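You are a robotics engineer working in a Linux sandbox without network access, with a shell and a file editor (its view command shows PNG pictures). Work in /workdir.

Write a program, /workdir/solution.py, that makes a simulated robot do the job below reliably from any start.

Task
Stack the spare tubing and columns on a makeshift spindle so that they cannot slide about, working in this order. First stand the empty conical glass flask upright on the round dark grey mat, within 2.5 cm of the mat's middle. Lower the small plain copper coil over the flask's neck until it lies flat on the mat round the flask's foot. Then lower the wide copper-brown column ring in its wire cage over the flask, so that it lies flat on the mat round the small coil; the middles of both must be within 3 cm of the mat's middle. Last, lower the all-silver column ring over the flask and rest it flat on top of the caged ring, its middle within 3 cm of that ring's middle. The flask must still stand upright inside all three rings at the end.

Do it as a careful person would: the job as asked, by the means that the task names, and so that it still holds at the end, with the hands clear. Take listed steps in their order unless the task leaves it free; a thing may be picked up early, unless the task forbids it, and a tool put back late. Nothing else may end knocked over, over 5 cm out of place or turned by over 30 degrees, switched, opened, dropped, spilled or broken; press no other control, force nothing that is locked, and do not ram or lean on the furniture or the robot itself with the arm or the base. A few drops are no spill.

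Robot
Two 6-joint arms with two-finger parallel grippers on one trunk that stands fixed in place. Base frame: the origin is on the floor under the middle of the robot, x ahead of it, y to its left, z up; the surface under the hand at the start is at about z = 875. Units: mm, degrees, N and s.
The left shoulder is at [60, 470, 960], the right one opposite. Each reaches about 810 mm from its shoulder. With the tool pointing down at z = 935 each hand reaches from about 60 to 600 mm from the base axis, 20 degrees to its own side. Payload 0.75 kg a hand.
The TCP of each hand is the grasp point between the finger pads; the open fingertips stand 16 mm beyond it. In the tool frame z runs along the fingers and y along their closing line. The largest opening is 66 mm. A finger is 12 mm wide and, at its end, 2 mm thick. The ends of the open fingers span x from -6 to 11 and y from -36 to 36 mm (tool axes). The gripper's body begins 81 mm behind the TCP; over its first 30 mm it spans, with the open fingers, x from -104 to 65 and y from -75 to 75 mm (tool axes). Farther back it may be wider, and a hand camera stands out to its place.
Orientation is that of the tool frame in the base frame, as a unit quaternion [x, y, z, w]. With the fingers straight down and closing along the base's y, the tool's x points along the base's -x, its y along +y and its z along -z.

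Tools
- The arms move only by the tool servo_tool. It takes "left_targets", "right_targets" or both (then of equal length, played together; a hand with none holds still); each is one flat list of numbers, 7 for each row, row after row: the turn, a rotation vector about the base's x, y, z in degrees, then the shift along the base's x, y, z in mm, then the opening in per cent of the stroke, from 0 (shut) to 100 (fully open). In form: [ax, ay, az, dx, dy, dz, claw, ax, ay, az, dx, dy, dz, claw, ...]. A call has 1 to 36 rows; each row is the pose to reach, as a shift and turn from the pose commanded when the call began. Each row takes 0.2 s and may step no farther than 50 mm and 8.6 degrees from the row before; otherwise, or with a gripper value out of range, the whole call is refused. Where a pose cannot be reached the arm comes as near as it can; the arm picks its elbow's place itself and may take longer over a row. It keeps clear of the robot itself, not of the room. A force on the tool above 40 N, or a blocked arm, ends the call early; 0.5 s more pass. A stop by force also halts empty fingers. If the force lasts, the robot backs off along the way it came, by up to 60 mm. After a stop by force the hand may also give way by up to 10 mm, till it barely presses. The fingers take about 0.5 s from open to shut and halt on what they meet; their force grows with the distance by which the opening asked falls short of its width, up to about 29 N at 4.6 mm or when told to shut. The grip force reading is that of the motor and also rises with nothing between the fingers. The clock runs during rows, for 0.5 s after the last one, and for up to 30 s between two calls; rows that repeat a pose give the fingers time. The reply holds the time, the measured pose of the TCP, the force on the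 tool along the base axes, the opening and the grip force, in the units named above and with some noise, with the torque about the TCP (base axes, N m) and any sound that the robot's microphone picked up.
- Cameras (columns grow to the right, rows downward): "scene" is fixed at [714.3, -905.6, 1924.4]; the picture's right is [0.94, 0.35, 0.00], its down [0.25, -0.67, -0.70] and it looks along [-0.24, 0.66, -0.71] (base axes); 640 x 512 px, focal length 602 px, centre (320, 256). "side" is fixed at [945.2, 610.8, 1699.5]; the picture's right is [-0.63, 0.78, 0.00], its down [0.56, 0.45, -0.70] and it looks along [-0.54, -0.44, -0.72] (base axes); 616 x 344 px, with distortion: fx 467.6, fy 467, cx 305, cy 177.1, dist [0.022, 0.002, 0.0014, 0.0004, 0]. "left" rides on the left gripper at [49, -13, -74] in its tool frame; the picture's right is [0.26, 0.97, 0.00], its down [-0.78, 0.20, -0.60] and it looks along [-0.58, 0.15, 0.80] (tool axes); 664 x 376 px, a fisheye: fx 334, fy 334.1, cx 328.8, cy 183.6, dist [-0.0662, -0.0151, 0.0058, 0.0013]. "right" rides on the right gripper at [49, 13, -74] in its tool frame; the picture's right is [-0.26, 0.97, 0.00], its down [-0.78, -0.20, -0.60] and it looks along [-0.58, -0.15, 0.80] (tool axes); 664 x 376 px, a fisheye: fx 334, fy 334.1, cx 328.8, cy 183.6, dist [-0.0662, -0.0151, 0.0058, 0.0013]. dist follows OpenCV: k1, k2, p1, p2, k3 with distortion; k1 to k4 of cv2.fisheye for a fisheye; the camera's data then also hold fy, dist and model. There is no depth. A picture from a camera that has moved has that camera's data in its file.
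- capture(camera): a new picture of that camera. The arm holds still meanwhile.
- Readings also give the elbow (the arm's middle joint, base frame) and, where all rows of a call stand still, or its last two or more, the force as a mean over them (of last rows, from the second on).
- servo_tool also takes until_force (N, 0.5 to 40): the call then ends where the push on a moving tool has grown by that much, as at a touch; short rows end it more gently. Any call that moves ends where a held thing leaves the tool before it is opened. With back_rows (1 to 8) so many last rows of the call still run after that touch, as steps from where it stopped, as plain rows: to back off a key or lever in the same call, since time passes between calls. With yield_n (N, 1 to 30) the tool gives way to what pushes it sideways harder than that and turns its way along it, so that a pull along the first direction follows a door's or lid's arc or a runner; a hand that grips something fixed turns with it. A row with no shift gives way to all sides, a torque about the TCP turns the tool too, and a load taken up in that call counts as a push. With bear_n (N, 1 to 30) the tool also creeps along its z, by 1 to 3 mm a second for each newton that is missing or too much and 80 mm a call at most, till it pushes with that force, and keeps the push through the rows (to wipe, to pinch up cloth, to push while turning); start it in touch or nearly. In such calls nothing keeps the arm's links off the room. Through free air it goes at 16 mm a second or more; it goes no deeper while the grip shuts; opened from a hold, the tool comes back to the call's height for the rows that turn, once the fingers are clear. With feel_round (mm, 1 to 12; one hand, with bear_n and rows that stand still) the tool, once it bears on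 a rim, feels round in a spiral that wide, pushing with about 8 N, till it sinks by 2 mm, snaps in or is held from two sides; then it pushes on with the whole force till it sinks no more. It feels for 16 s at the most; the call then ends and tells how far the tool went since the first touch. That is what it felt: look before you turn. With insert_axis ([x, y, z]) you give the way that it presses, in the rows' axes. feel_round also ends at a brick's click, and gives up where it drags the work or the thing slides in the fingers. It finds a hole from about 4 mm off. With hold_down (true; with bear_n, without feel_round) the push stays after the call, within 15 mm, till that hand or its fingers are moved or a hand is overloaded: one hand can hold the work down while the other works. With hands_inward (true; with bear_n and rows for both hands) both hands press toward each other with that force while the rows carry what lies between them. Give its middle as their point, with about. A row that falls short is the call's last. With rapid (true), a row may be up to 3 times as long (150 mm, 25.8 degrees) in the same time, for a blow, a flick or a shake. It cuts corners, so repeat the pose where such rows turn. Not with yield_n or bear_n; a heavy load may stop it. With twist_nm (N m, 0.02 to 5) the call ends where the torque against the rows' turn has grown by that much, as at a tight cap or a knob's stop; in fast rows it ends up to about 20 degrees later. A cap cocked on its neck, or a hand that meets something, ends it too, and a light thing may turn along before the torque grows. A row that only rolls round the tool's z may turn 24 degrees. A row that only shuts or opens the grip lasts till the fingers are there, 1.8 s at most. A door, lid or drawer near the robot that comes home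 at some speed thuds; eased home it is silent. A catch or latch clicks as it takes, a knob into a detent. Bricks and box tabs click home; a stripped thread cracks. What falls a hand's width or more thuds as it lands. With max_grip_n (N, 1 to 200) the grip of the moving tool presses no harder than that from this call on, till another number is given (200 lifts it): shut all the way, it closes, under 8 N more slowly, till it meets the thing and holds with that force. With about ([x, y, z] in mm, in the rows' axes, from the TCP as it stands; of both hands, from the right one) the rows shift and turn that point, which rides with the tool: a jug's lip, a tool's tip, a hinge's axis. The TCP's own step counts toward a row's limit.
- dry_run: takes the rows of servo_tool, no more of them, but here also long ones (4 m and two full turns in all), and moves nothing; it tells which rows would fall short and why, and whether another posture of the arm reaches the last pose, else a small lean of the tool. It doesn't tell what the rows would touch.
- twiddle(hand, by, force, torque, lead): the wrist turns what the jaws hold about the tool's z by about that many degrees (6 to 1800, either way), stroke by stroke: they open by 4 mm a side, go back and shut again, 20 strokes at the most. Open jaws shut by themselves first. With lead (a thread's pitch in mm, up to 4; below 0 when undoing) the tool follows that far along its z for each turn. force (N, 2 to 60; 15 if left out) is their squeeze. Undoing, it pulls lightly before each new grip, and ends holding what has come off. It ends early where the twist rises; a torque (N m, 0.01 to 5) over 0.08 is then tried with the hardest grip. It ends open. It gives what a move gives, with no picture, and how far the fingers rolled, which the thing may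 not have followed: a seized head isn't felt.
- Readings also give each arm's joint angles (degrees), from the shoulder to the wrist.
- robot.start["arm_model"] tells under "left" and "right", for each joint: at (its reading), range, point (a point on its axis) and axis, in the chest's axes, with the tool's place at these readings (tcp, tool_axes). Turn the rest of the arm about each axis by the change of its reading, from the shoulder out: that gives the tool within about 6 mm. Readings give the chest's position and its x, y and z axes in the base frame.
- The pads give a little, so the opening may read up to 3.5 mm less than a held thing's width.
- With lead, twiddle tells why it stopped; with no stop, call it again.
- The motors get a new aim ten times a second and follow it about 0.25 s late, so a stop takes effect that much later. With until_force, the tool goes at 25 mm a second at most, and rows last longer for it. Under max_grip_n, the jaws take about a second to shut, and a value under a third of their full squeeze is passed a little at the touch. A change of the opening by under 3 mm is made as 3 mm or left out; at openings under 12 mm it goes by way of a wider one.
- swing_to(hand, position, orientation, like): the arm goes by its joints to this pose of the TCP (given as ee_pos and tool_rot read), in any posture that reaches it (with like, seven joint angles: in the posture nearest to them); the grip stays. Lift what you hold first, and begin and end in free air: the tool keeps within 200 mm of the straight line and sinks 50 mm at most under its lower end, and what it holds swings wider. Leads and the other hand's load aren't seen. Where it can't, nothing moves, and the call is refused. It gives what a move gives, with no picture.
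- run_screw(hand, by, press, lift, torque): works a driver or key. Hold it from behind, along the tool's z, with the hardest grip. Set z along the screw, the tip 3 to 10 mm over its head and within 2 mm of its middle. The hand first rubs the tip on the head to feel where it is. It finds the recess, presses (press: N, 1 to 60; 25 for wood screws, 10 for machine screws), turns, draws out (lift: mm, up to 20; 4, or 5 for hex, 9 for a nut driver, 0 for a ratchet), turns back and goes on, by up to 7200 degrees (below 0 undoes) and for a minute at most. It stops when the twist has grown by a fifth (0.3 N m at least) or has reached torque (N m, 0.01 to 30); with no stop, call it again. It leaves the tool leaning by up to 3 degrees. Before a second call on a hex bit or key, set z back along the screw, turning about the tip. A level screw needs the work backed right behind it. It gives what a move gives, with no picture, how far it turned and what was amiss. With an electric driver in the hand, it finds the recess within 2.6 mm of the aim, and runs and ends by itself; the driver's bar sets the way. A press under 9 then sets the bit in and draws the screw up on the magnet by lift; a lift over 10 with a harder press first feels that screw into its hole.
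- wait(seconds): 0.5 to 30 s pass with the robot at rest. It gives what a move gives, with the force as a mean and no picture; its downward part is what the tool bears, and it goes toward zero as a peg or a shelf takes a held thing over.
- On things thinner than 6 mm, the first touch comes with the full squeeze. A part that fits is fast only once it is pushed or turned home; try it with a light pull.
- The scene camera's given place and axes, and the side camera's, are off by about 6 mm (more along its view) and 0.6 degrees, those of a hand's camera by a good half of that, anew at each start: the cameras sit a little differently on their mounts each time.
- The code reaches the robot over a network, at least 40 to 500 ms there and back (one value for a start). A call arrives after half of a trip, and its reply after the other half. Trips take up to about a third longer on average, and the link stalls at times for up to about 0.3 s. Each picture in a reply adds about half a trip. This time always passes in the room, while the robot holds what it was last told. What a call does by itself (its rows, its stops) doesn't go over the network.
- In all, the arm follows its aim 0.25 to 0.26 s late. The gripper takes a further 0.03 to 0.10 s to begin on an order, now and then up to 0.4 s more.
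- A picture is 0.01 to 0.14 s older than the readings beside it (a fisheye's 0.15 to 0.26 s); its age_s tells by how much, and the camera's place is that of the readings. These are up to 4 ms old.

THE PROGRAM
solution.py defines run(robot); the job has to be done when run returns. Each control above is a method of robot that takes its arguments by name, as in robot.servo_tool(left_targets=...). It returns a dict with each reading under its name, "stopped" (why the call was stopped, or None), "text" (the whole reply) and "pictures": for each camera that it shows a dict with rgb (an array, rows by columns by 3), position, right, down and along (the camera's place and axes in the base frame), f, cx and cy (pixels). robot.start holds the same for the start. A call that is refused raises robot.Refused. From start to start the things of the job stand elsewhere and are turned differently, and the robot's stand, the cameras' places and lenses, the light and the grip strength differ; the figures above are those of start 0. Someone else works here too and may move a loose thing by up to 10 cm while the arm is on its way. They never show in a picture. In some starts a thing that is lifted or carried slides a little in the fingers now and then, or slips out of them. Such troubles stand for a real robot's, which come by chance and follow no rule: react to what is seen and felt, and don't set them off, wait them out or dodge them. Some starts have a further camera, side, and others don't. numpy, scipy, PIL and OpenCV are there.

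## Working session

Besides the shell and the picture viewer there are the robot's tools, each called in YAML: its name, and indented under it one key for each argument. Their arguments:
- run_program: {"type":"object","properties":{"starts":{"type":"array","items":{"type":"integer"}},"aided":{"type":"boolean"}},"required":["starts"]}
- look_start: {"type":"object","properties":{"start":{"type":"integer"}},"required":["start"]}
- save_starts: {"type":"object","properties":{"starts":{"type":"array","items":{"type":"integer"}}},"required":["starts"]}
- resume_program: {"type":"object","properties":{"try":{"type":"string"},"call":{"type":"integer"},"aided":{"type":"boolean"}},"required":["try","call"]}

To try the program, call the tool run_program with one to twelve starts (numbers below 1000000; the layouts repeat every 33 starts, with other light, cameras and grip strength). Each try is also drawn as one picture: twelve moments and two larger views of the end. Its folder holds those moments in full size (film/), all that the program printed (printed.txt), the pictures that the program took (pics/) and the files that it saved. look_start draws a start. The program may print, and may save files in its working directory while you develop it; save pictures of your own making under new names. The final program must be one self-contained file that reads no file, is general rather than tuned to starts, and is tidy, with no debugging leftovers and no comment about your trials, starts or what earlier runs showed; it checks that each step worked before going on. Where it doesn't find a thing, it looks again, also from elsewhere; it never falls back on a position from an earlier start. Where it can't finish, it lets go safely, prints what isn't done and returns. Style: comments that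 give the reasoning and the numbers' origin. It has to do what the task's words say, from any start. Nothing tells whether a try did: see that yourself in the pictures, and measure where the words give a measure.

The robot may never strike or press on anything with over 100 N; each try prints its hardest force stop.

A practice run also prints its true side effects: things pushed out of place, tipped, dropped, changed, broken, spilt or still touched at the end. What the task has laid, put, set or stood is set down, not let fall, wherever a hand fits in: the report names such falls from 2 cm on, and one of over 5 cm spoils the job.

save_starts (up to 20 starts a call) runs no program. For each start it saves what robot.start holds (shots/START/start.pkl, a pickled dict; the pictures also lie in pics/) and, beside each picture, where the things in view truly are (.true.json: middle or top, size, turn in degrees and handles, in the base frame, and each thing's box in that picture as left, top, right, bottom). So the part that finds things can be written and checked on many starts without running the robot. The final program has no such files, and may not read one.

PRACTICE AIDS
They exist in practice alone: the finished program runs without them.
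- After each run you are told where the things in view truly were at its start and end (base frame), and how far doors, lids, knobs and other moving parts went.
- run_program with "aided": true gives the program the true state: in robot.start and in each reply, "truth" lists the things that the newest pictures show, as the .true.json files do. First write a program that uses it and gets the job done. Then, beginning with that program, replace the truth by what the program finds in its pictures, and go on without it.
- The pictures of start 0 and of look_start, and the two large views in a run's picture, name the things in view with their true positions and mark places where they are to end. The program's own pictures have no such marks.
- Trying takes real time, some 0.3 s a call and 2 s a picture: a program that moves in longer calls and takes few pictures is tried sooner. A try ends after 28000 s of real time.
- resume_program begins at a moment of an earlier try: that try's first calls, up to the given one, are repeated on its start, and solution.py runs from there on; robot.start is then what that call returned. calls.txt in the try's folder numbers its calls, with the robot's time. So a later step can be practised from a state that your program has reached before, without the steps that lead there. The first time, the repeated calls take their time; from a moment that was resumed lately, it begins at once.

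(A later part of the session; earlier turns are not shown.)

run_program:
  starts: [245,246,247,248,249,250,251,252,253,254]
  aided: false

```text
start 245: the program ran to its end; ended at 191 s after 121 calls; force stops 0; side effects: none; picture: runs/037_start245/film.png
truly, at the start (base frame, mm): conical flask middle [516.0, 150.0, 928.0], turned 17.0 degrees; mouse mat middle [390.0, -50.0, 876.0], turned -90.0 degrees; tubing coil middle [313.0, 126.0, 883.0], turned -7.0 degrees; capillary column middle [370.0, 406.0, 892.0], turned 7.0 degrees; packed column middle [342.0, -287.0, 892.0], turned -82.0 degrees; crimp cap middle [580.0, -130.0, 958.0], turned -90.0 degrees; autosampler vial middle [568.0, -25.0, 896.0], turned -90.0 degrees; crimp cap middle [580.0, -170.0, 958.0], turned -90.0 degrees; autosampler vial middle [568.0, 41.0, 896.0], turned -90.0 degrees; headspace vial middle [580.0, -130.0, 918.0], turned -90.0 degrees; centrifuge tube middle [594.0, 312.0, 938.0], turned -90.0 degrees; headspace vial middle [580.0, -170.0, 918.0], turned -90.0 degrees; autosampler vial middle [568.0, 85.0, 896.0], turned -90.0 degrees; crimp cap middle [580.0, -210.0, 958.0], turned -90.0 degrees; centrifuge tube middle [594.0, 208.0, 938.0], turned -90.0 degrees; vial rack middle [590.0, 30.0, 885.0], turned -90.0 degrees
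truly, at the end (base frame, mm): conical flask middle [390.0, -58.0, 931.0], turned -20.0 degrees; mouse mat middle [390.0, -50.0, 876.0], turned -90.0 degrees; tubing coil middle [387.0, -49.0, 886.0], turned -41.0 degrees; capillary column middle [386.0, -53.0, 895.0], turned -119.0 degrees; packed column middle [388.0, -52.0, 929.0], turned -26.0 degrees; crimping ram middle [630.0, -410.0, 1028.0], slid to -0.0 (shut 0.0, open 45.0); crimping press lever middle [633.0, -455.0, 1242.0], turned to -0.0 degrees (shut 0.0, open 65.0); vortex mixer speed dial middle [595.0, 508.0, 911.0], turned to 0.0 degrees (shut 0.0, open 240.0); marker pen middle [555.0, 610.0, 884.0], turned -86.0 degrees; centrifuge tube middle [594.0, 312.0, 938.0], turned -90.0 degrees; block heater power switch middle [574.0, 670.0, 919.0], turned to -0.0 degrees (shut 0.0, open 20.0); sample reader scan key middle [593.0, -668.0, 898.0], slid to -0.0 (shut 0.0, open 2.0); block heater heat dial middle [564.0, 718.0, 917.0], turned to 0.0 degrees (shut 0.0, open 270.0); crimp cap middle [580.0, -210.0, 958.0], turned -90.0 degrees; centrifuge tube middle [646.0, 312.0, 938.0], turned -90.0 degrees; vortex mixer cup middle [700.0, 480.0, 973.0], slid to -0.0 (shut 0.0, open 3.0)
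truly, parts that move: crimping press lever turns from 0 (shut) to 65 (open) degrees: -0 at the start, -0 to -0 on the way, -0 at the end; vial upper drawer slides from 0 (shut) to 360 (open) mm: 0 at the start, 0 to 0 on the way, 0 at the end; vortex mixer speed dial turns from 0 (shut) to 240 (open) degrees: 0 at the start, 0 to 0 on the way, 0 at the end; block heater power switch turns from 0 (shut) to 20 (open) degrees: -0 at the start, -0 to -0 on the way, -0 at the end; sample prep upper drawer slides from 0 (shut) to 360 (open) mm: 0 at the start, 0 to 0 on the way, 0 at the end; block heater heat dial turns from 0 (shut) to 270 (open) degrees: 0 at the start, 0 to 0 on the way, 0 at the end; vortex mixer cup slides from 0 (shut) to 3 (open) mm: -0 at the start, -0 to -0 on the way, -0 at the end; crimping ram slides from 0 (shut) to 45 (open) mm: -0 at the start, -0 to -0 on the way, -0 at the end
The stack stands.

start 246: the program ran to its end; ended at 289 s after 199 calls; force stops 0; side effects: none; picture: runs/037_start246/film.png
truly, at the start (base frame, mm): conical flask middle [451.0, 36.0, 928.0], turned -90.0 degrees; mouse mat middle [390.0, -150.0, 876.0], turned -90.0 degrees; tubing coil middle [407.0, 148.0, 883.0], turned -77.0 degrees; capillary column middle [362.0, 358.0, 892.0], turned 150.0 degrees; packed column middle [358.0, -378.0, 892.0], turned -58.0 degrees; centrifuge tube middle [594.0, 212.0, 938.0], turned -90.0 degrees; centrifuge tube middle [594.0, 108.0, 938.0], turned -90.0 degrees; crimp cap middle [580.0, -230.0, 958.0], turned -90.0 degrees; tube rack middle [620.0, 160.0, 905.0], turned -90.0 degrees; centrifuge tube middle [646.0, 212.0, 938.0], turned -90.0 degrees; autosampler vial middle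 [568.0, -125.0, 896.0], turned -90.0 degrees; autosampler vial middle [568.0, -59.0, 896.0], turned -90.0 degrees; centrifuge tube middle [646.0, 108.0, 938.0], turned -90.0 degrees; autosampler vial middle [568.0, -15.0, 896.0], turned -90.0 degrees; crimp cap middle [580.0, -270.0, 958.0], turned -90.0 degrees; headspace vial middle [580.0, -230.0, 918.0], turned -90.0 degrees
truly, at the end (base frame, mm): conical flask middle [389.0, -152.0, 931.0], turned -86.0 degrees; mouse mat middle [389.0, -151.0, 876.0], turned -90.0 degrees; tubing coil middle [394.0, -154.0, 886.0], turned -100.0 degrees; capillary column middle [391.0, -153.0, 895.0], turned 55.0 degrees; packed column middle [393.0, -154.0, 929.0], turned -4.0 degrees; crimping ram middle [630.0, -510.0, 1028.0], slid to -0.0 (shut 0.0, open 45.0); marker pen middle [555.0, 510.0, 884.0], turned -86.0 degrees; block heater power switch middle [574.0, 570.0, 919.0], turned to -0.0 degrees (shut 0.0, open 20.0); crimp cap middle [580.0, -310.0, 958.0], turned -90.0 degrees; block heater heat dial middle [564.0, 618.0, 917.0], turned to 0.0 degrees (shut 0.0, open 270.0); vortex mixer speed dial middle [595.0, 408.0, 911.0], turned to 0.0 degrees (shut 0.0, open 240.0); crimping press lever middle [633.0, -555.0, 1242.0], turned to -0.0 degrees (shut 0.0, open 65.0); crimp cap middle [580.0, -270.0, 958.0], turned -90.0 degrees; headspace vial middle [580.0, -310.0, 918.0], turned -90.0 degrees; headspace vial middle [580.0, -270.0, 918.0], turned -90.0 degrees; crimp cap middle [580.0, -230.0, 958.0], turned -90.0 degrees
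truly, parts that move: crimping ram slides from 0 (shut) to 45 (open) mm: -0 at the start, -0 to -0 on the way, -0 at the end; crimping press lever turns from 0 (shut) to 65 (open) degrees: -0 at the start, -0 to -0 on the way, -0 at the end; block heater power switch turns from 0 (shut) to 20 (open) degrees: -0 at the start, -0 to -0 on the way, -0 at the end; vortex mixer speed dial turns from 0 (shut) to 240 (open) degrees: 0 at the start, 0 to 0 on the way, 0 at the end; vial upper drawer slides from 0 (shut) to 360 (open) mm: 0 at the start, 0 to 0 on the way, 0 at the end; block heater heat dial turns from 0 (shut) to 270 (open) degrees: 0 at the start, 0 to 0 on the way, 0 at the end; sample prep upper drawer slides from 0 (shut) to 360 (open) mm: 0 at the start, 0 to 0 on the way, 0 at the end; sample prep lower drawer slides from 0 (shut) to 360 (open) mm: 0 at the start, 0 to 0 on the way, 0 at the end
The stack stands.

start 247: the program ran to its end; ended at 198 s after 127 calls; force stops 0; side effects: none; picture: runs/037_start247/film.png
truly, at the start (base frame, mm): conical flask middle [467.0, 98.0, 928.0], turned -19.0 degrees; mouse mat middle [390.0, -50.0, 876.0], turned -90.0 degrees; tubing coil middle [344.0, 126.0, 883.0], turned -15.0 degrees; capillary column middle [396.0, 349.0, 892.0], turned -41.0 degrees; packed column middle [402.0, -438.0, 892.0], turned 139.0 degrees; centrifuge tube middle [594.0, 208.0, 938.0], turned -90.0 degrees; crimp cap middle [580.0, -130.0, 958.0], turned -90.0 degrees; crimp cap middle [580.0, -170.0, 958.0], turned -90.0 degrees; autosampler vial middle [568.0, 85.0, 896.0], turned -90.0 degrees; centrifuge tube middle [594.0, 312.0, 938.0], turned -90.0 degrees; autosampler vial middle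 [568.0, -25.0, 896.0], turned -90.0 degrees; headspace vial middle [580.0, -130.0, 918.0], turned -90.0 degrees; crimp cap middle [580.0, -210.0, 958.0], turned -90.0 degrees; autosampler vial middle [568.0, 41.0, 896.0], turned -90.0 degrees; headspace vial middle [580.0, -170.0, 918.0], turned -90.0 degrees; centrifuge tube middle [646.0, 208.0, 938.0], turned -90.0 degrees
truly, at the end (base frame, mm): conical flask middle [388.0, -55.0, 931.0], turned -43.0 degrees; mouse mat middle [390.0, -52.0, 876.0], turned -90.0 degrees; tubing coil middle [384.0, -55.0, 886.0], turned -21.0 degrees; capillary column middle [382.0, -54.0, 895.0], turned -142.0 degrees; packed column middle [384.0, -54.0, 929.0], turned -136.0 degrees; crimping ram middle [630.0, -410.0, 1028.0], slid to -0.0 (shut 0.0, open 45.0); crimping press lever middle [633.0, -455.0, 1242.0], turned to -0.0 degrees (shut 0.0, open 65.0); vortex mixer speed dial middle [595.0, 508.0, 911.0], turned to 0.0 degrees (shut 0.0, open 240.0); marker pen middle [555.0, 610.0, 884.0], turned -86.0 degrees; centrifuge tube middle [594.0, 312.0, 938.0], turned -90.0 degrees; crimp cap middle [580.0, -210.0, 958.0], turned -90.0 degrees; sample prep upper drawer middle [440.0, 460.0, 734.0], slid to 0.0 (shut 0.0, open 360.0); block heater heat dial middle [564.0, 718.0, 917.0], turned to 0.0 degrees (shut 0.0, open 270.0); sample reader scan key middle [593.0, -668.0, 898.0], slid to -0.0 (shut 0.0, open 2.0); centrifuge tube middle [646.0, 312.0, 938.0], turned -90.0 degrees; vortex mixer cup middle [700.0, 480.0, 973.0], slid to -0.0 (shut 0.0, open 3.0)
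truly, parts that move: crimping ram slides from 0 (shut) to 45 (open) mm: -0 at the start, -0 to -0 on the way, -0 at the end; crimping press lever turns from 0 (shut) to 65 (open) degrees: -0 at the start, -0 to -0 on the way, -0 at the end; sample reader scan key slides from 0 (shut) to 2 (open) mm: -0 at the start, -0 to -0 on the way, -0 at the end; block heater power switch turns from 0 (shut) to 20 (open) degrees: -0 at the start, -0 to -0 on the way, -0 at the end; sample prep upper drawer slides from 0 (shut) to 360 (open) mm: 0 at the start, 0 to 0 on the way, 0 at the end; vortex mixer cup slides from 0 (shut) to 3 (open) mm: -0 at the start, -0 to -0 on the way, -0 at the end; vortex mixer speed dial turns from 0 (shut) to 240 (open) degrees: 0 at the start, 0 to 0 on the way, 0 at the end; sample prep lower drawer slides from 0 (shut) to 360 (open) mm: 0 at the start, 0 to 0 on the way, 0 at the end
The stack stands.

start 248: the program ran to its end; ended at 232 s after 129 calls; force stops 0; side effects: none; picture: runs/037_start248/film.png
truly, at the start (base frame, mm): conical flask middle [473.0, 179.0, 928.0], turned 160.0 degrees; mouse mat middle [402.0, -51.0, 876.0], turned -90.0 degrees; tubing coil middle [297.0, 190.0, 883.0], turned 3.0 degrees; capillary column middle [336.0, 455.0, 892.0], turned 92.0 degrees; packed column middle [432.0, -420.0, 892.0], turned -140.0 degrees; centrifuge tube middle [594.0, 312.0, 938.0], turned -90.0 degrees; crimp cap middle [580.0, -130.0, 958.0], turned -90.0 degrees; crimp cap middle [580.0, -170.0, 958.0], turned -90.0 degrees; autosampler vial middle [568.0, -25.0, 896.0], turned -90.0 degrees; headspace vial middle [580.0, -130.0, 918.0], turned -90.0 degrees; centrifuge tube middle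 [594.0, 208.0, 938.0], turned -90.0 degrees; crimp cap middle [580.0, -210.0, 958.0], turned -90.0 degrees; headspace vial middle [580.0, -170.0, 918.0], turned -90.0 degrees; autosampler vial middle [568.0, 41.0, 896.0], turned -90.0 degrees; centrifuge tube middle [646.0, 312.0, 938.0], turned -90.0 degrees; headspace vial middle [580.0, -210.0, 918.0], turned -90.0 degrees
truly, at the end (base frame, mm): conical flask middle [403.0, -52.0, 931.0], turned 104.0 degrees; mouse mat middle [402.0, -52.0, 876.0], turned -90.0 degrees; tubing coil middle [396.0, -51.0, 886.0], turned -38.0 degrees; capillary column middle [394.0, -51.0, 895.0], turned -51.0 degrees; packed column middle [397.0, -47.0, 929.0], turned -66.0 degrees; crimping ram middle [630.0, -410.0, 1028.0], slid to -0.0 (shut 0.0, open 45.0); crimping press lever middle [633.0, -455.0, 1242.0], turned to -0.0 degrees (shut 0.0, open 65.0); vortex mixer speed dial middle [595.0, 508.0, 911.0], turned to 0.0 degrees (shut 0.0, open 240.0); marker pen middle [555.0, 610.0, 884.0], turned -86.0 degrees; centrifuge tube middle [594.0, 312.0, 938.0], turned -90.0 degrees; block heater power switch middle [574.0, 670.0, 919.0], turned to -0.0 degrees (shut 0.0, open 20.0); sample reader scan key middle [593.0, -668.0, 898.0], slid to -0.0 (shut 0.0, open 2.0); block heater heat dial middle [564.0, 718.0, 917.0], turned to 0.0 degrees (shut 0.0, open 270.0); crimp cap middle [580.0, -210.0, 958.0], turned -90.0 degrees; centrifuge tube middle [646.0, 312.0, 938.0], turned -90.0 degrees; vortex mixer cup middle [700.0, 480.0, 973.0], slid to -0.0 (shut 0.0, open 3.0)
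truly, parts that move: crimping ram slides from 0 (shut) to 45 (open) mm: -0 at the start, -0 to -0 on the way, -0 at the end; crimping press lever turns from 0 (shut) to 65 (open) degrees: -0 at the start, -0 to -0 on the way, -0 at the end; vortex mixer speed dial turns from 0 (shut) to 240 (open) degrees: 0 at the start, 0 to 0 on the way, 0 at the end; vortex mixer cup slides from 0 (shut) to 3 (open) mm: -0 at the start, -0 to -0 on the way, -0 at the end; block heater power switch turns from 0 (shut) to 20 (open) degrees: -0 at the start, -0 to -0 on the way, -0 at the end; sample prep upper drawer slides from 0 (shut) to 360 (open) mm: 0 at the start, 0 to 0 on the way, 0 at the end; sample reader scan key slides from 0 (shut) to 2 (open) mm: -0 at the start, -0 to -0 on the way, -0 at the end; vial upper drawer slides from 0 (shut) to 360 (open) mm: 0 at the start, 0 to 0 on the way, 0 at the end
The stack stands.

start 249: the program ran to its end; ended at 200 s after 127 calls; force stops 0; side effects: none; picture: runs/037_start249/film.png
truly, at the start (base frame, mm): conical flask middle [498.0, 135.0, 928.0], turned 40.0 degrees; mouse mat middle [366.0, -48.0, 876.0], turned 178.0 degrees; tubing coil middle [362.0, 160.0, 883.0], turned 82.0 degrees; capillary column middle [347.0, 391.0, 892.0], turned 54.0 degrees; packed column middle [405.0, -288.0, 892.0], turned 90.0 degrees; crimp cap middle [580.0, -130.0, 958.0], turned -90.0 degrees; autosampler vial middle [568.0, -25.0, 896.0], turned -90.0 degrees; autosampler vial middle [568.0, 41.0, 896.0], turned -90.0 degrees; crimp cap middle [580.0, -170.0, 958.0], turned -90.0 degrees; centrifuge tube middle [594.0, 208.0, 938.0], turned -90.0 degrees; headspace vial middle [580.0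, -130.0, 918.0], turned -90.0 degrees; autosampler vial middle [568.0, 85.0, 896.0], turned -90.0 degrees; headspace vial middle [580.0, -170.0, 918.0], turned -90.0 degrees; crimp cap middle [580.0, -210.0, 958.0], turned -90.0 degrees; vial rack middle [590.0, 30.0, 885.0], turned -90.0 degrees; centrifuge tube middle [594.0, 312.0, 938.0], turned -90.0 degrees
truly, at the end (base frame, mm): conical flask middle [363.0, -50.0, 931.0], turned 0.0 degrees; mouse mat middle [366.0, -48.0, 876.0], turned 178.0 degrees; tubing coil middle [363.0, -49.0, 886.0], turned 44.0 degrees; capillary column middle [361.0, -50.0, 895.0], turned -79.0 degrees; packed column middle [363.0, -48.0, 929.0], turned 136.0 degrees; crimping ram middle [630.0, -410.0, 1028.0], slid to -0.0 (shut 0.0, open 45.0); crimping press lever middle [633.0, -455.0, 1242.0], turned to -0.0 degrees (shut 0.0, open 65.0); vortex mixer speed dial middle [595.0, 508.0, 911.0], turned to 0.0 degrees (shut 0.0, open 240.0); marker pen middle [555.0, 610.0, 884.0], turned -86.0 degrees; centrifuge tube middle [594.0, 312.0, 938.0], turned -90.0 degrees; block heater power switch middle [574.0, 670.0, 919.0], turned to -0.0 degrees (shut 0.0, open 20.0); sample prep upper drawer middle [440.0, 460.0, 734.0], slid to 0.0 (shut 0.0, open 360.0); crimp cap middle [580.0, -210.0, 958.0], turned -90.0 degrees; centrifuge tube middle [646.0, 312.0, 938.0], turned -90.0 degrees; block heater heat dial middle [564.0, 718.0, 917.0], turned to 0.0 degrees (shut 0.0, open 270.0); sample reader scan key middle [593.0, -668.0, 898.0], slid to -0.0 (shut 0.0, open 2.0)
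truly, parts that move: crimping ram slides from 0 (shut) to 45 (open) mm: -0 at the start, -0 to -0 on the way, -0 at the end; crimping press lever turns from 0 (shut) to 65 (open) degrees: -0 at the start, -0 to -0 on the way, -0 at the end; vortex mixer speed dial turns from 0 (shut) to 240 (open) degrees: 0 at the start, 0 to 0 on the way, 0 at the end; block heater power switch turns from 0 (shut) to 20 (open) degrees: -0 at the start, -0 to -0 on the way, -0 at the end; sample prep upper drawer slides from 0 (shut) to 360 (open) mm: 0 at the start, 0 to 0 on the way, 0 at the end; block heater heat dial turns from 0 (shut) to 270 (open) degrees: 0 at the start, 0 to 0 on the way, 0 at the end; vortex mixer cup slides from 0 (shut) to 3 (open) mm: -0 at the start, -0 to -0 on the way, -0 at the end; sample reader scan key slides from 0 (shut) to 2 (open) mm: -0 at the start, -0 to -0 on the way, -0 at the end
The stack stands.

start 250: the program ran to its end; ended at 244 s after 137 calls; force stops 0; side effects: none; picture: runs/037_start250/film.png
truly, at the start (base frame, mm): conical flask middle [456.0, 259.0, 928.0], turned 37.0 degrees; mouse mat middle [397.0, -23.0, 876.0], turned -100.0 degrees; tubing coil middle [323.0, 276.0, 883.0], turned 29.0 degrees; capillary column middle [386.0, 518.0, 892.0], turned 63.0 degrees; packed column middle [328.0, -376.0, 892.0], turned 94.0 degrees; crimping ram middle [630.0, -360.0, 1028.0], slid to -0.0 (shut 0.0, open 45.0); sample reader scan key middle [593.0, -618.0, 898.0], slid to -0.0 (shut 0.0, open 2.0); crimping press lever middle [633.0, -405.0, 1242.0], turned to -0.0 degrees (shut 0.0, open 65.0); centrifuge tube middle [594.0, 362.0, 938.0], turned -90.0 degrees; sample reader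 middle [665.0, -580.0, 950.0], turned -90.0 degrees; centrifuge tube middle [594.0, 258.0, 938.0], turned -90.0 degrees; bench cloth middle [377.0, -782.0, 876.0], its own corners [[266.0, -668.0, 876.0], [261.0, -885.0, 877.0], [481.0, -892.0, 876.0], [486.0, -674.0, 877.0]], 100% lying open; used vial pot middle [550.0, -770.0, 930.0], turned -90.0 degrees; vial upper drawer middle [440.0, -265.0, 734.0], slid to 0.0 (shut 0.0, open 360.0); crimp cap middle [580.0, -160.0, 958.0], turned -90.0 degrees; tube rack middle [620.0, 310.0, 905.0], turned -90.0 degrees
truly, at the end (base frame, mm): conical flask middle [394.0, -25.0, 931.0], turned -48.0 degrees; mouse mat middle [397.0, -26.0, 876.0], turned -100.0 degrees; tubing coil middle [391.0, -24.0, 886.0], turned -49.0 degrees; capillary column middle [390.0, -23.0, 895.0], turned -70.0 degrees; packed column middle [392.0, -21.0, 929.0], turned -151.0 degrees; crimping ram middle [630.0, -360.0, 1028.0], slid to -0.0 (shut 0.0, open 45.0); centrifuge tube middle [594.0, 362.0, 938.0], turned -90.0 degrees; crimping press lever middle [633.0, -405.0, 1242.0], turned to -0.0 degrees (shut 0.0, open 65.0); vortex mixer speed dial middle [595.0, 558.0, 911.0], turned to 0.0 degrees (shut 0.0, open 240.0); sample reader scan key middle [593.0, -618.0, 898.0], slid to -0.0 (shut 0.0, open 2.0); marker pen middle [555.0, 660.0, 884.0], turned -86.0 degrees; centrifuge tube middle [646.0, 362.0, 938.0], turned -90.0 degrees; centrifuge tube middle [594.0, 258.0, 938.0], turned -90.0 degrees; bench cloth middle [377.0, -782.0, 876.0], its own corners [[266.0, -668.0, 876.0], [261.0, -885.0, 877.0], [481.0, -892.0, 876.0], [486.0, -674.0, 877.0]], 100% lying open; sample prep upper drawer middle [440.0, 510.0, 734.0],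 slid to 0.0 (shut 0.0, open 360.0); tube rack middle [620.0, 310.0, 905.0], turned -90.0 degrees
truly, parts that move: crimping ram slides from 0 (shut) to 45 (open) mm: -0 at the start, -0 to -0 on the way, -0 at the end; sample reader scan key slides from 0 (shut) to 2 (open) mm: -0 at the start, -0 to -0 on the way, -0 at the end; crimping press lever turns from 0 (shut) to 65 (open) degrees: -0 at the start, -0 to -0 on the way, -0 at the end; vial upper drawer slides from 0 (shut) to 360 (open) mm: 0 at the start, 0 to 0 on the way, 0 at the end; vortex mixer speed dial turns from 0 (shut) to 240 (open) degrees: 0 at the start, 0 to 0 on the way, 0 at the end; sample prep upper drawer slides from 0 (shut) to 360 (open) mm: 0 at the start, 0 to 0 on the way, 0 at the end; block heater power switch turns from 0 (shut) to 20 (open) degrees: -0 at the start, -0 to -0 on the way, -0 at the end; vial lower drawer slides from 0 (shut) to 360 (open) mm: 0 at the start, 0 to 0 on the way, 0 at the end
The stack stands.

start 251: the program ran to its end; ended at 221 s after 130 calls; force stops 0; side effects: none; picture: runs/037_start251/film.png
truly, at the start (base frame, mm): conical flask middle [505.0, 214.0, 928.0], turned -71.0 degrees; mouse mat middle [377.0, 0.0, 876.0], turned -87.0 degrees; tubing coil middle [354.0, 215.0, 883.0], turned 1.0 degrees; capillary column middle [331.0, 407.0, 892.0], turned -173.0 degrees; packed column middle [403.0, -230.0, 892.0], turned 96.0 degrees; crimp cap middle [580.0, -80.0, 958.0], turned -90.0 degrees; crimp cap middle [580.0, -120.0, 958.0], turned -90.0 degrees; headspace vial middle [580.0, -80.0, 918.0], turned -90.0 degrees; autosampler vial middle [568.0, 25.0, 896.0], turned -90.0 degrees; crimp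 cap middle [580.0, -160.0, 958.0], turned -90.0 degrees; headspace vial middle [580.0, -120.0, 918.0], turned -90.0 degrees; centrifuge tube middle [594.0, 362.0, 938.0], turned -90.0 degrees; autosampler vial middle [568.0, 91.0, 896.0], turned -90.0 degrees; headspace vial middle [580.0, -160.0, 918.0], turned -90.0 degrees; centrifuge tube middle [594.0, 258.0, 938.0], turned -90.0 degrees; vial rack middle [590.0, 80.0, 885.0], turned -90.0 degrees
truly, at the end (base frame, mm): conical flask middle [377.0, -4.0, 931.0], turned -122.0 degrees; mouse mat middle [377.0, 0.0, 876.0], turned -87.0 degrees; tubing coil middle [374.0, 0.0, 886.0], turned -61.0 degrees; capillary column middle [372.0, -1.0, 895.0], turned 57.0 degrees; packed column middle [376.0, 0.0, 929.0], turned 138.0 degrees; crimping ram middle [630.0, -360.0, 1028.0], slid to -0.0 (shut 0.0, open 45.0); centrifuge tube middle [594.0, 362.0, 938.0], turned -90.0 degrees; crimping press lever middle [633.0, -405.0, 1242.0], turned to -0.0 degrees (shut 0.0, open 65.0); vortex mixer speed dial middle [595.0, 558.0, 911.0], turned to 0.0 degrees (shut 0.0, open 240.0); sample reader scan key middle [593.0, -618.0, 898.0], slid to -0.0 (shut 0.0, open 2.0); marker pen middle [555.0, 660.0, 884.0], turned -86.0 degrees; centrifuge tube middle [646.0, 362.0, 938.0], turned -90.0 degrees; centrifuge tube middle [594.0, 258.0, 938.0], turned -90.0 degrees; bench cloth middle [377.0, -782.0, 876.0], its own corners [[266.0, -668.0, 876.0], [261.0, -885.0, 877.0], [481.0, -892.0, 876.0], [486.0, -674.0, 877.0]], 100% lying open; tube rack middle [620.0, 310.0, 905.0], turned -90.0 degrees; vortex mixer cup middle [700.0, 530.0, 973.0], slid to -0.0 (shut 0.0, open 3.0)
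truly, parts that move: crimping ram slides from 0 (shut) to 45 (open) mm: -0 at the start, -0 to -0 on the way, -0 at the end; crimping press lever turns from 0 (shut) to 65 (open) degrees: -0 at the start, -0 to -0 on the way, -0 at the end; vortex mixer speed dial turns from 0 (shut) to 240 (open) degrees: 0 at the start, 0 to 0 on the way, 0 at the end; sample prep upper drawer slides from 0 (shut) to 360 (open) mm: 0 at the start, 0 to 0 on the way, 0 at the end; vortex mixer cup slides from 0 (shut) to 3 (open) mm: -0 at the start, -0 to -0 on the way, -0 at the end; sample reader scan key slides from 0 (shut) to 2 (open) mm: -0 at the start, -0 to -0 on the way, -0 at the end; sample prep lower drawer slides from 0 (shut) to 360 (open) mm: 0 at the start, 0 to 0 on the way, 0 at the end; vial upper drawer slides from 0 (shut) to 360 (open) mm: 0 at the start, 0 to 0 on the way, 0 at the end
The stack stands.

start 252: the program ran to its end; ended at 189 s after 128 calls; force stops 0; side effects: none; picture: runs/037_start252/film.png
truly, at the start (base frame, mm): conical flask middle [490.0, 167.0, 928.0], turned 4.0 degrees; mouse mat middle [405.0, -74.0, 876.0], turned -94.0 degrees; tubing coil middle [336.0, 117.0, 883.0], turned -135.0 degrees; capillary column middle [436.0, 326.0, 892.0], turned 80.0 degrees; packed column middle [346.0, -412.0, 892.0], turned -109.0 degrees; block heater heat dial middle [564.0, 718.0, 917.0], turned to 0.0 degrees (shut 0.0, open 270.0); block heater power switch middle [574.0, 670.0, 919.0], turned to -0.0 degrees (shut 0.0, open 20.0); crimp cap middle [580.0, -130.0, 958.0], turned -90.0 degrees; crimp cap middle [580.0, -170.0, 958.0], turned -90.0 degrees; marker pen middle [555.0, 610.0, 884.0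], turned -86.0 degrees; headspace vial middle [580.0, -130.0, 918.0], turned -90.0 degrees; autosampler vial middle [568.0, -25.0, 896.0], turned -90.0 degrees; crimp cap middle [580.0, -210.0, 958.0], turned -90.0 degrees; headspace vial middle [580.0, -170.0, 918.0], turned -90.0 degrees; headspace vial middle [580.0, -210.0, 918.0], turned -90.0 degrees; autosampler vial middle [568.0, 41.0, 896.0], turned -90.0 degrees
truly, at the end (base frame, mm): conical flask middle [403.0, -78.0, 931.0], turned -10.0 degrees; mouse mat middle [405.0, -74.0, 876.0], turned -94.0 degrees; tubing coil middle [405.0, -76.0, 886.0], turned -157.0 degrees; capillary column middle [403.0, -76.0, 895.0], turned 2.0 degrees; packed column middle [404.0, -74.0, 929.0], turned -15.0 degrees; crimping ram middle [630.0, -410.0, 1028.0], slid to -0.0 (shut 0.0, open 45.0); crimping press lever middle [633.0, -455.0, 1242.0], turned to -0.0 degrees (shut 0.0, open 65.0); vortex mixer speed dial middle [595.0, 508.0, 911.0], turned to 0.0 degrees (shut 0.0, open 240.0); marker pen middle [555.0, 610.0, 884.0], turned -86.0 degrees; centrifuge tube middle [594.0, 312.0, 938.0], turned -90.0 degrees; sample reader scan key middle [593.0, -668.0, 898.0], slid to -0.0 (shut 0.0, open 2.0); crimp cap middle [580.0, -210.0, 958.0], turned -90.0 degrees; block heater heat dial middle [564.0, 718.0, 917.0], turned to 0.0 degrees (shut 0.0, open 270.0); centrifuge tube middle [646.0, 312.0, 938.0], turned -90.0 degrees; vortex mixer cup middle [700.0, 480.0, 973.0], slid to -0.0 (shut 0.0, open 3.0); centrifuge tube middle [594.0, 208.0, 938.0], turned -90.0 degrees
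truly, parts that move: block heater heat dial turns from 0 (shut) to 270 (open) degrees: 0 at the start, 0 to 0 on the way, 0 at the end; block heater power switch turns from 0 (shut) to 20 (open) degrees: -0 at the start, -0 to -0 on the way, -0 at the end; crimping ram slides from 0 (shut) to 45 (open) mm: -0 at the start, -0 to -0 on the way, -0 at the end; crimping press lever turns from 0 (shut) to 65 (open) degrees: -0 at the start, -0 to -0 on the way, -0 at the end; sample reader scan key slides from 0 (shut) to 2 (open) mm: -0 at the start, -0 to -0 on the way, -0 at the end; vortex mixer speed dial turns from 0 (shut) to 240 (open) degrees: 0 at the start, 0 to 0 on the way, 0 at the end; vial upper drawer slides from 0 (shut) to 360 (open) mm: 0 at the start, 0 to 0 on the way, 0 at the end; sample prep upper drawer slides from 0 (shut) to 360 (open) mm: 0 at the start, 0 to 0 on the way, 0 at the end
The stack stands.

start 253: the program ran to its end; ended at 187 s after 136 calls; force stops 0; side effects: none; picture: runs/037_start253/film.png
truly, at the start (base frame, mm): conical flask middle [497.0, 39.0, 928.0], turned -44.0 degrees; mouse mat middle [409.0, -112.0, 876.0], turned -91.0 degrees; tubing coil middle [345.0, 78.0, 883.0], turned -30.0 degrees; capillary column middle [362.0, 351.0, 892.0], turned -91.0 degrees; packed column middle [419.0, -478.0, 892.0], turned -58.0 degrees; autosampler vial middle [568.0, -75.0, 896.0], turned -90.0 degrees; crimp cap middle [580.0, -180.0, 958.0], turned -90.0 degrees; autosampler vial middle [568.0, -9.0, 896.0], turned -90.0 degrees; centrifuge tube middle [594.0, 158.0, 938.0], turned -90.0 degrees; autosampler vial middle [568.0, 35.0, 896.0], turned -90.0 degrees; crimp cap middle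 [580.0, -220.0, 958.0], turned -90.0 degrees; headspace vial middle [580.0, -180.0, 918.0], turned -90.0 degrees; vial rack middle [590.0, -20.0, 885.0], turned -90.0 degrees; headspace vial middle [580.0, -220.0, 918.0], turned -90.0 degrees; crimp cap middle [580.0, -260.0, 958.0], turned -90.0 degrees; centrifuge tube middle [594.0, 262.0, 938.0], turned -90.0 degrees
truly, at the end (base frame, mm): conical flask middle [405.0, -111.0, 931.0], turned -39.0 degrees; mouse mat middle [409.0, -112.0, 876.0], turned -91.0 degrees; tubing coil middle [399.0, -113.0, 886.0], turned -55.0 degrees; capillary column middle [402.0, -109.0, 895.0], turned 162.0 degrees; packed column middle [405.0, -109.0, 929.0], turned 25.0 degrees; crimping ram middle [630.0, -460.0, 1028.0], slid to -0.0 (shut 0.0, open 45.0); crimping press lever middle [633.0, -505.0, 1242.0], turned to -0.0 degrees (shut 0.0, open 65.0); marker pen middle [555.0, 560.0, 884.0], turned -86.0 degrees; vortex mixer speed dial middle [595.0, 458.0, 911.0], turned to 0.0 degrees (shut 0.0, open 240.0); crimp cap middle [580.0, -260.0, 958.0], turned -90.0 degrees; block heater heat dial middle [564.0, 668.0, 917.0], turned to 0.0 degrees (shut 0.0, open 270.0); headspace vial middle [580.0, -260.0, 918.0], turned -90.0 degrees; crimp cap middle [580.0, -220.0, 958.0], turned -90.0 degrees; centrifuge tube middle [594.0, 262.0, 938.0], turned -90.0 degrees; vial upper drawer middle [440.0, -365.0, 734.0], slid to 0.0 (shut 0.0, open 360.0); headspace vial middle [580.0, -220.0, 918.0], turned -90.0 degrees
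truly, parts that move: crimping ram slides from 0 (shut) to 45 (open) mm: -0 at the start, -0 to -0 on the way, -0 at the end; crimping press lever turns from 0 (shut) to 65 (open) degrees: -0 at the start, -0 to -0 on the way, -0 at the end; vortex mixer speed dial turns from 0 (shut) to 240 (open) degrees: 0 at the start, 0 to 0 on the way, 0 at the end; block heater heat dial turns from 0 (shut) to 270 (open) degrees: 0 at the start, 0 to 0 on the way, 0 at the end; sample prep upper drawer slides from 0 (shut) to 360 (open) mm: 0 at the start, 0 to 0 on the way, 0 at the end; vial upper drawer slides from 0 (shut) to 360 (open) mm: 0 at the start, 0 to 0 on the way, 0 at the end; block heater power switch turns from 0 (shut) to 20 (open) degrees: -0 at the start, -0 to -0 on the way, -0 at the end; sample prep lower drawer slides from 0 (shut) to 360 (open) mm: 0 at the start, 0 to 0 on the way, 0 at the end
The stack stands.

start 254: the program ran to its end; ended at 210 s after 130 calls; force stops 0; side effects: none; picture: runs/037_start254/film.png
truly, at the start (base frame, mm): conical flask middle [455.0, 191.0, 928.0], turned -96.0 degrees; mouse mat middle [429.0, -57.0, 876.0], turned -4.0 degrees; tubing coil middle [350.0, 150.0, 883.0], turned -90.0 degrees; capillary column middle [447.0, 332.0, 892.0], turned 85.0 degrees; packed column middle [367.0, -364.0, 892.0], turned -168.0 degrees; centrifuge tube middle [594.0, 208.0, 938.0], turned -90.0 degrees; centrifuge tube middle [594.0, 312.0, 938.0], turned -90.0 degrees; autosampler vial middle [568.0, 85.0, 896.0], turned -90.0 degrees; tube rack middle [620.0, 260.0, 905.0], turned -90.0 degrees; crimp cap middle [580.0, -130.0, 958.0], turned -90.0 degrees; centrifuge tube middle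 [646.0, 208.0, 938.0], turned -90.0 degrees; crimp cap middle [580.0, -170.0, 958.0], turned -90.0 degrees; centrifuge tube middle [646.0, 312.0, 938.0], turned -90.0 degrees; autosampler vial middle [568.0, 41.0, 896.0], turned -90.0 degrees; headspace vial middle [580.0, -130.0, 918.0], turned -90.0 degrees; autosampler vial middle [568.0, -25.0, 896.0], turned -90.0 degrees
truly, at the end (base frame, mm): conical flask middle [432.0, -58.0, 931.0], turned -123.0 degrees; mouse mat middle [429.0, -59.0, 876.0], turned -4.0 degrees; tubing coil middle [430.0, -54.0, 886.0], turned -133.0 degrees; capillary column middle [432.0, -56.0, 895.0], turned -2.0 degrees; packed column middle [436.0, -52.0, 929.0], turned -77.0 degrees; crimping ram middle [630.0, -410.0, 1028.0], slid to -0.0 (shut 0.0, open 45.0); crimping press lever middle [633.0, -455.0, 1242.0], turned to -0.0 degrees (shut 0.0, open 65.0); vortex mixer speed dial middle [595.0, 508.0, 911.0], turned to 0.0 degrees (shut 0.0, open 240.0); marker pen middle [555.0, 610.0, 884.0], turned -86.0 degrees; centrifuge tube middle [594.0, 312.0, 938.0], turned -90.0 degrees; block heater power switch middle [574.0, 670.0, 919.0], turned to -0.0 degrees (shut 0.0, open 20.0); crimp cap middle [580.0, -210.0, 958.0], turned -90.0 degrees; sample reader scan key middle [593.0, -668.0, 898.0], slid to -0.0 (shut 0.0, open 2.0); sample prep upper drawer middle [440.0, 460.0, 734.0], slid to 0.0 (shut 0.0, open 360.0); block heater heat dial middle [564.0, 718.0, 917.0], turned to 0.0 degrees (shut 0.0, open 270.0); centrifuge tube middle [646.0, 312.0, 938.0], turned -90.0 degrees
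truly, parts that move: crimping ram slides from 0 (shut) to 45 (open) mm: -0 at the start, -0 to -0 on the way, -0 at the end; crimping press lever turns from 0 (shut) to 65 (open) degrees: -0 at the start, -0 to -0 on the way, -0 at the end; vortex mixer speed dial turns from 0 (shut) to 240 (open) degrees: 0 at the start, 0 to 0 on the way, 0 at the end; block heater power switch turns from 0 (shut) to 20 (open) degrees: -0 at the start, -0 to -0 on the way, -0 at the end; sample prep upper drawer slides from 0 (shut) to 360 (open) mm: 0 at the start, 0 to 0 on the way, 0 at the end; block heater heat dial turns from 0 (shut) to 270 (open) degrees: 0 at the start, 0 to 0 on the way, 0 at the end; sample reader scan key slides from 0 (shut) to 2 (open) mm: -0 at the start, -0 to -0 on the way, -0 at the end; vortex mixer cup slides from 0 (shut) to 3 (open) mm: -0 at the start, -0 to -0 on the way, -0 at the end
The stack stands.
```

```bash
cd /workdir; n=0; for d in runs/03[567]_start*; do cmp -s $d/solution.py solution.py && n=$((n+1)); done; echo "runs with this exact file: $n"; grep -c "left the tool" runs/03[567]_start*/printed.txt | grep -v ':0'; echo; cat runs/03[567]_start*/printed.txt | sed 's/row [0-9]*/row N/' | sort | uniq -c; grep -nE "truth|open\(|pickle|imwrite|import " solution.py; awk 'length>120' solution.py | wc -l
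```

```text
runs with this exact file: 33
runs/035_start224/printed.txt:2
runs/035_start225/printed.txt:1
runs/035_start229/printed.txt:1
runs/036_start234/printed.txt:1
runs/036_start235/printed.txt:1
runs/036_start242/printed.txt:1

      5 Setback: the left arm was stopped: stopped in row N (left hand): the held thing left the tool; the commanded pose is now the measured one
      2 Setback: the right arm was stopped: stopped in row N (right hand): the held thing left the tool; the commanded pose is now the measured one
     33 The stack stands.
11:from dataclasses import dataclass
13:import cv2
14:import numpy as np
15:from scipy.spatial.transform import Rotation
0
```

View /workdir/runs/037_start254/film.png

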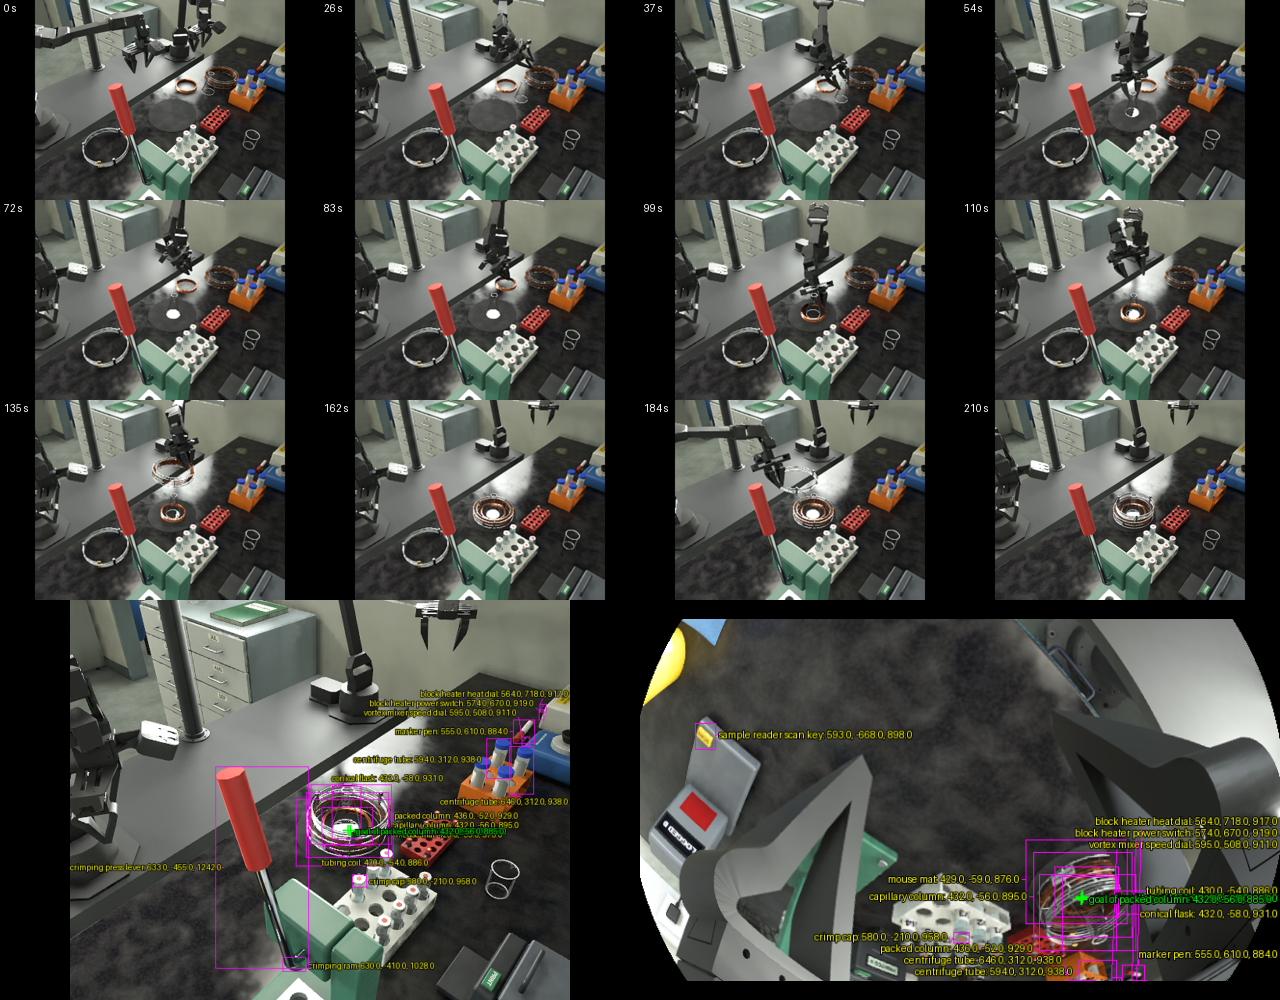

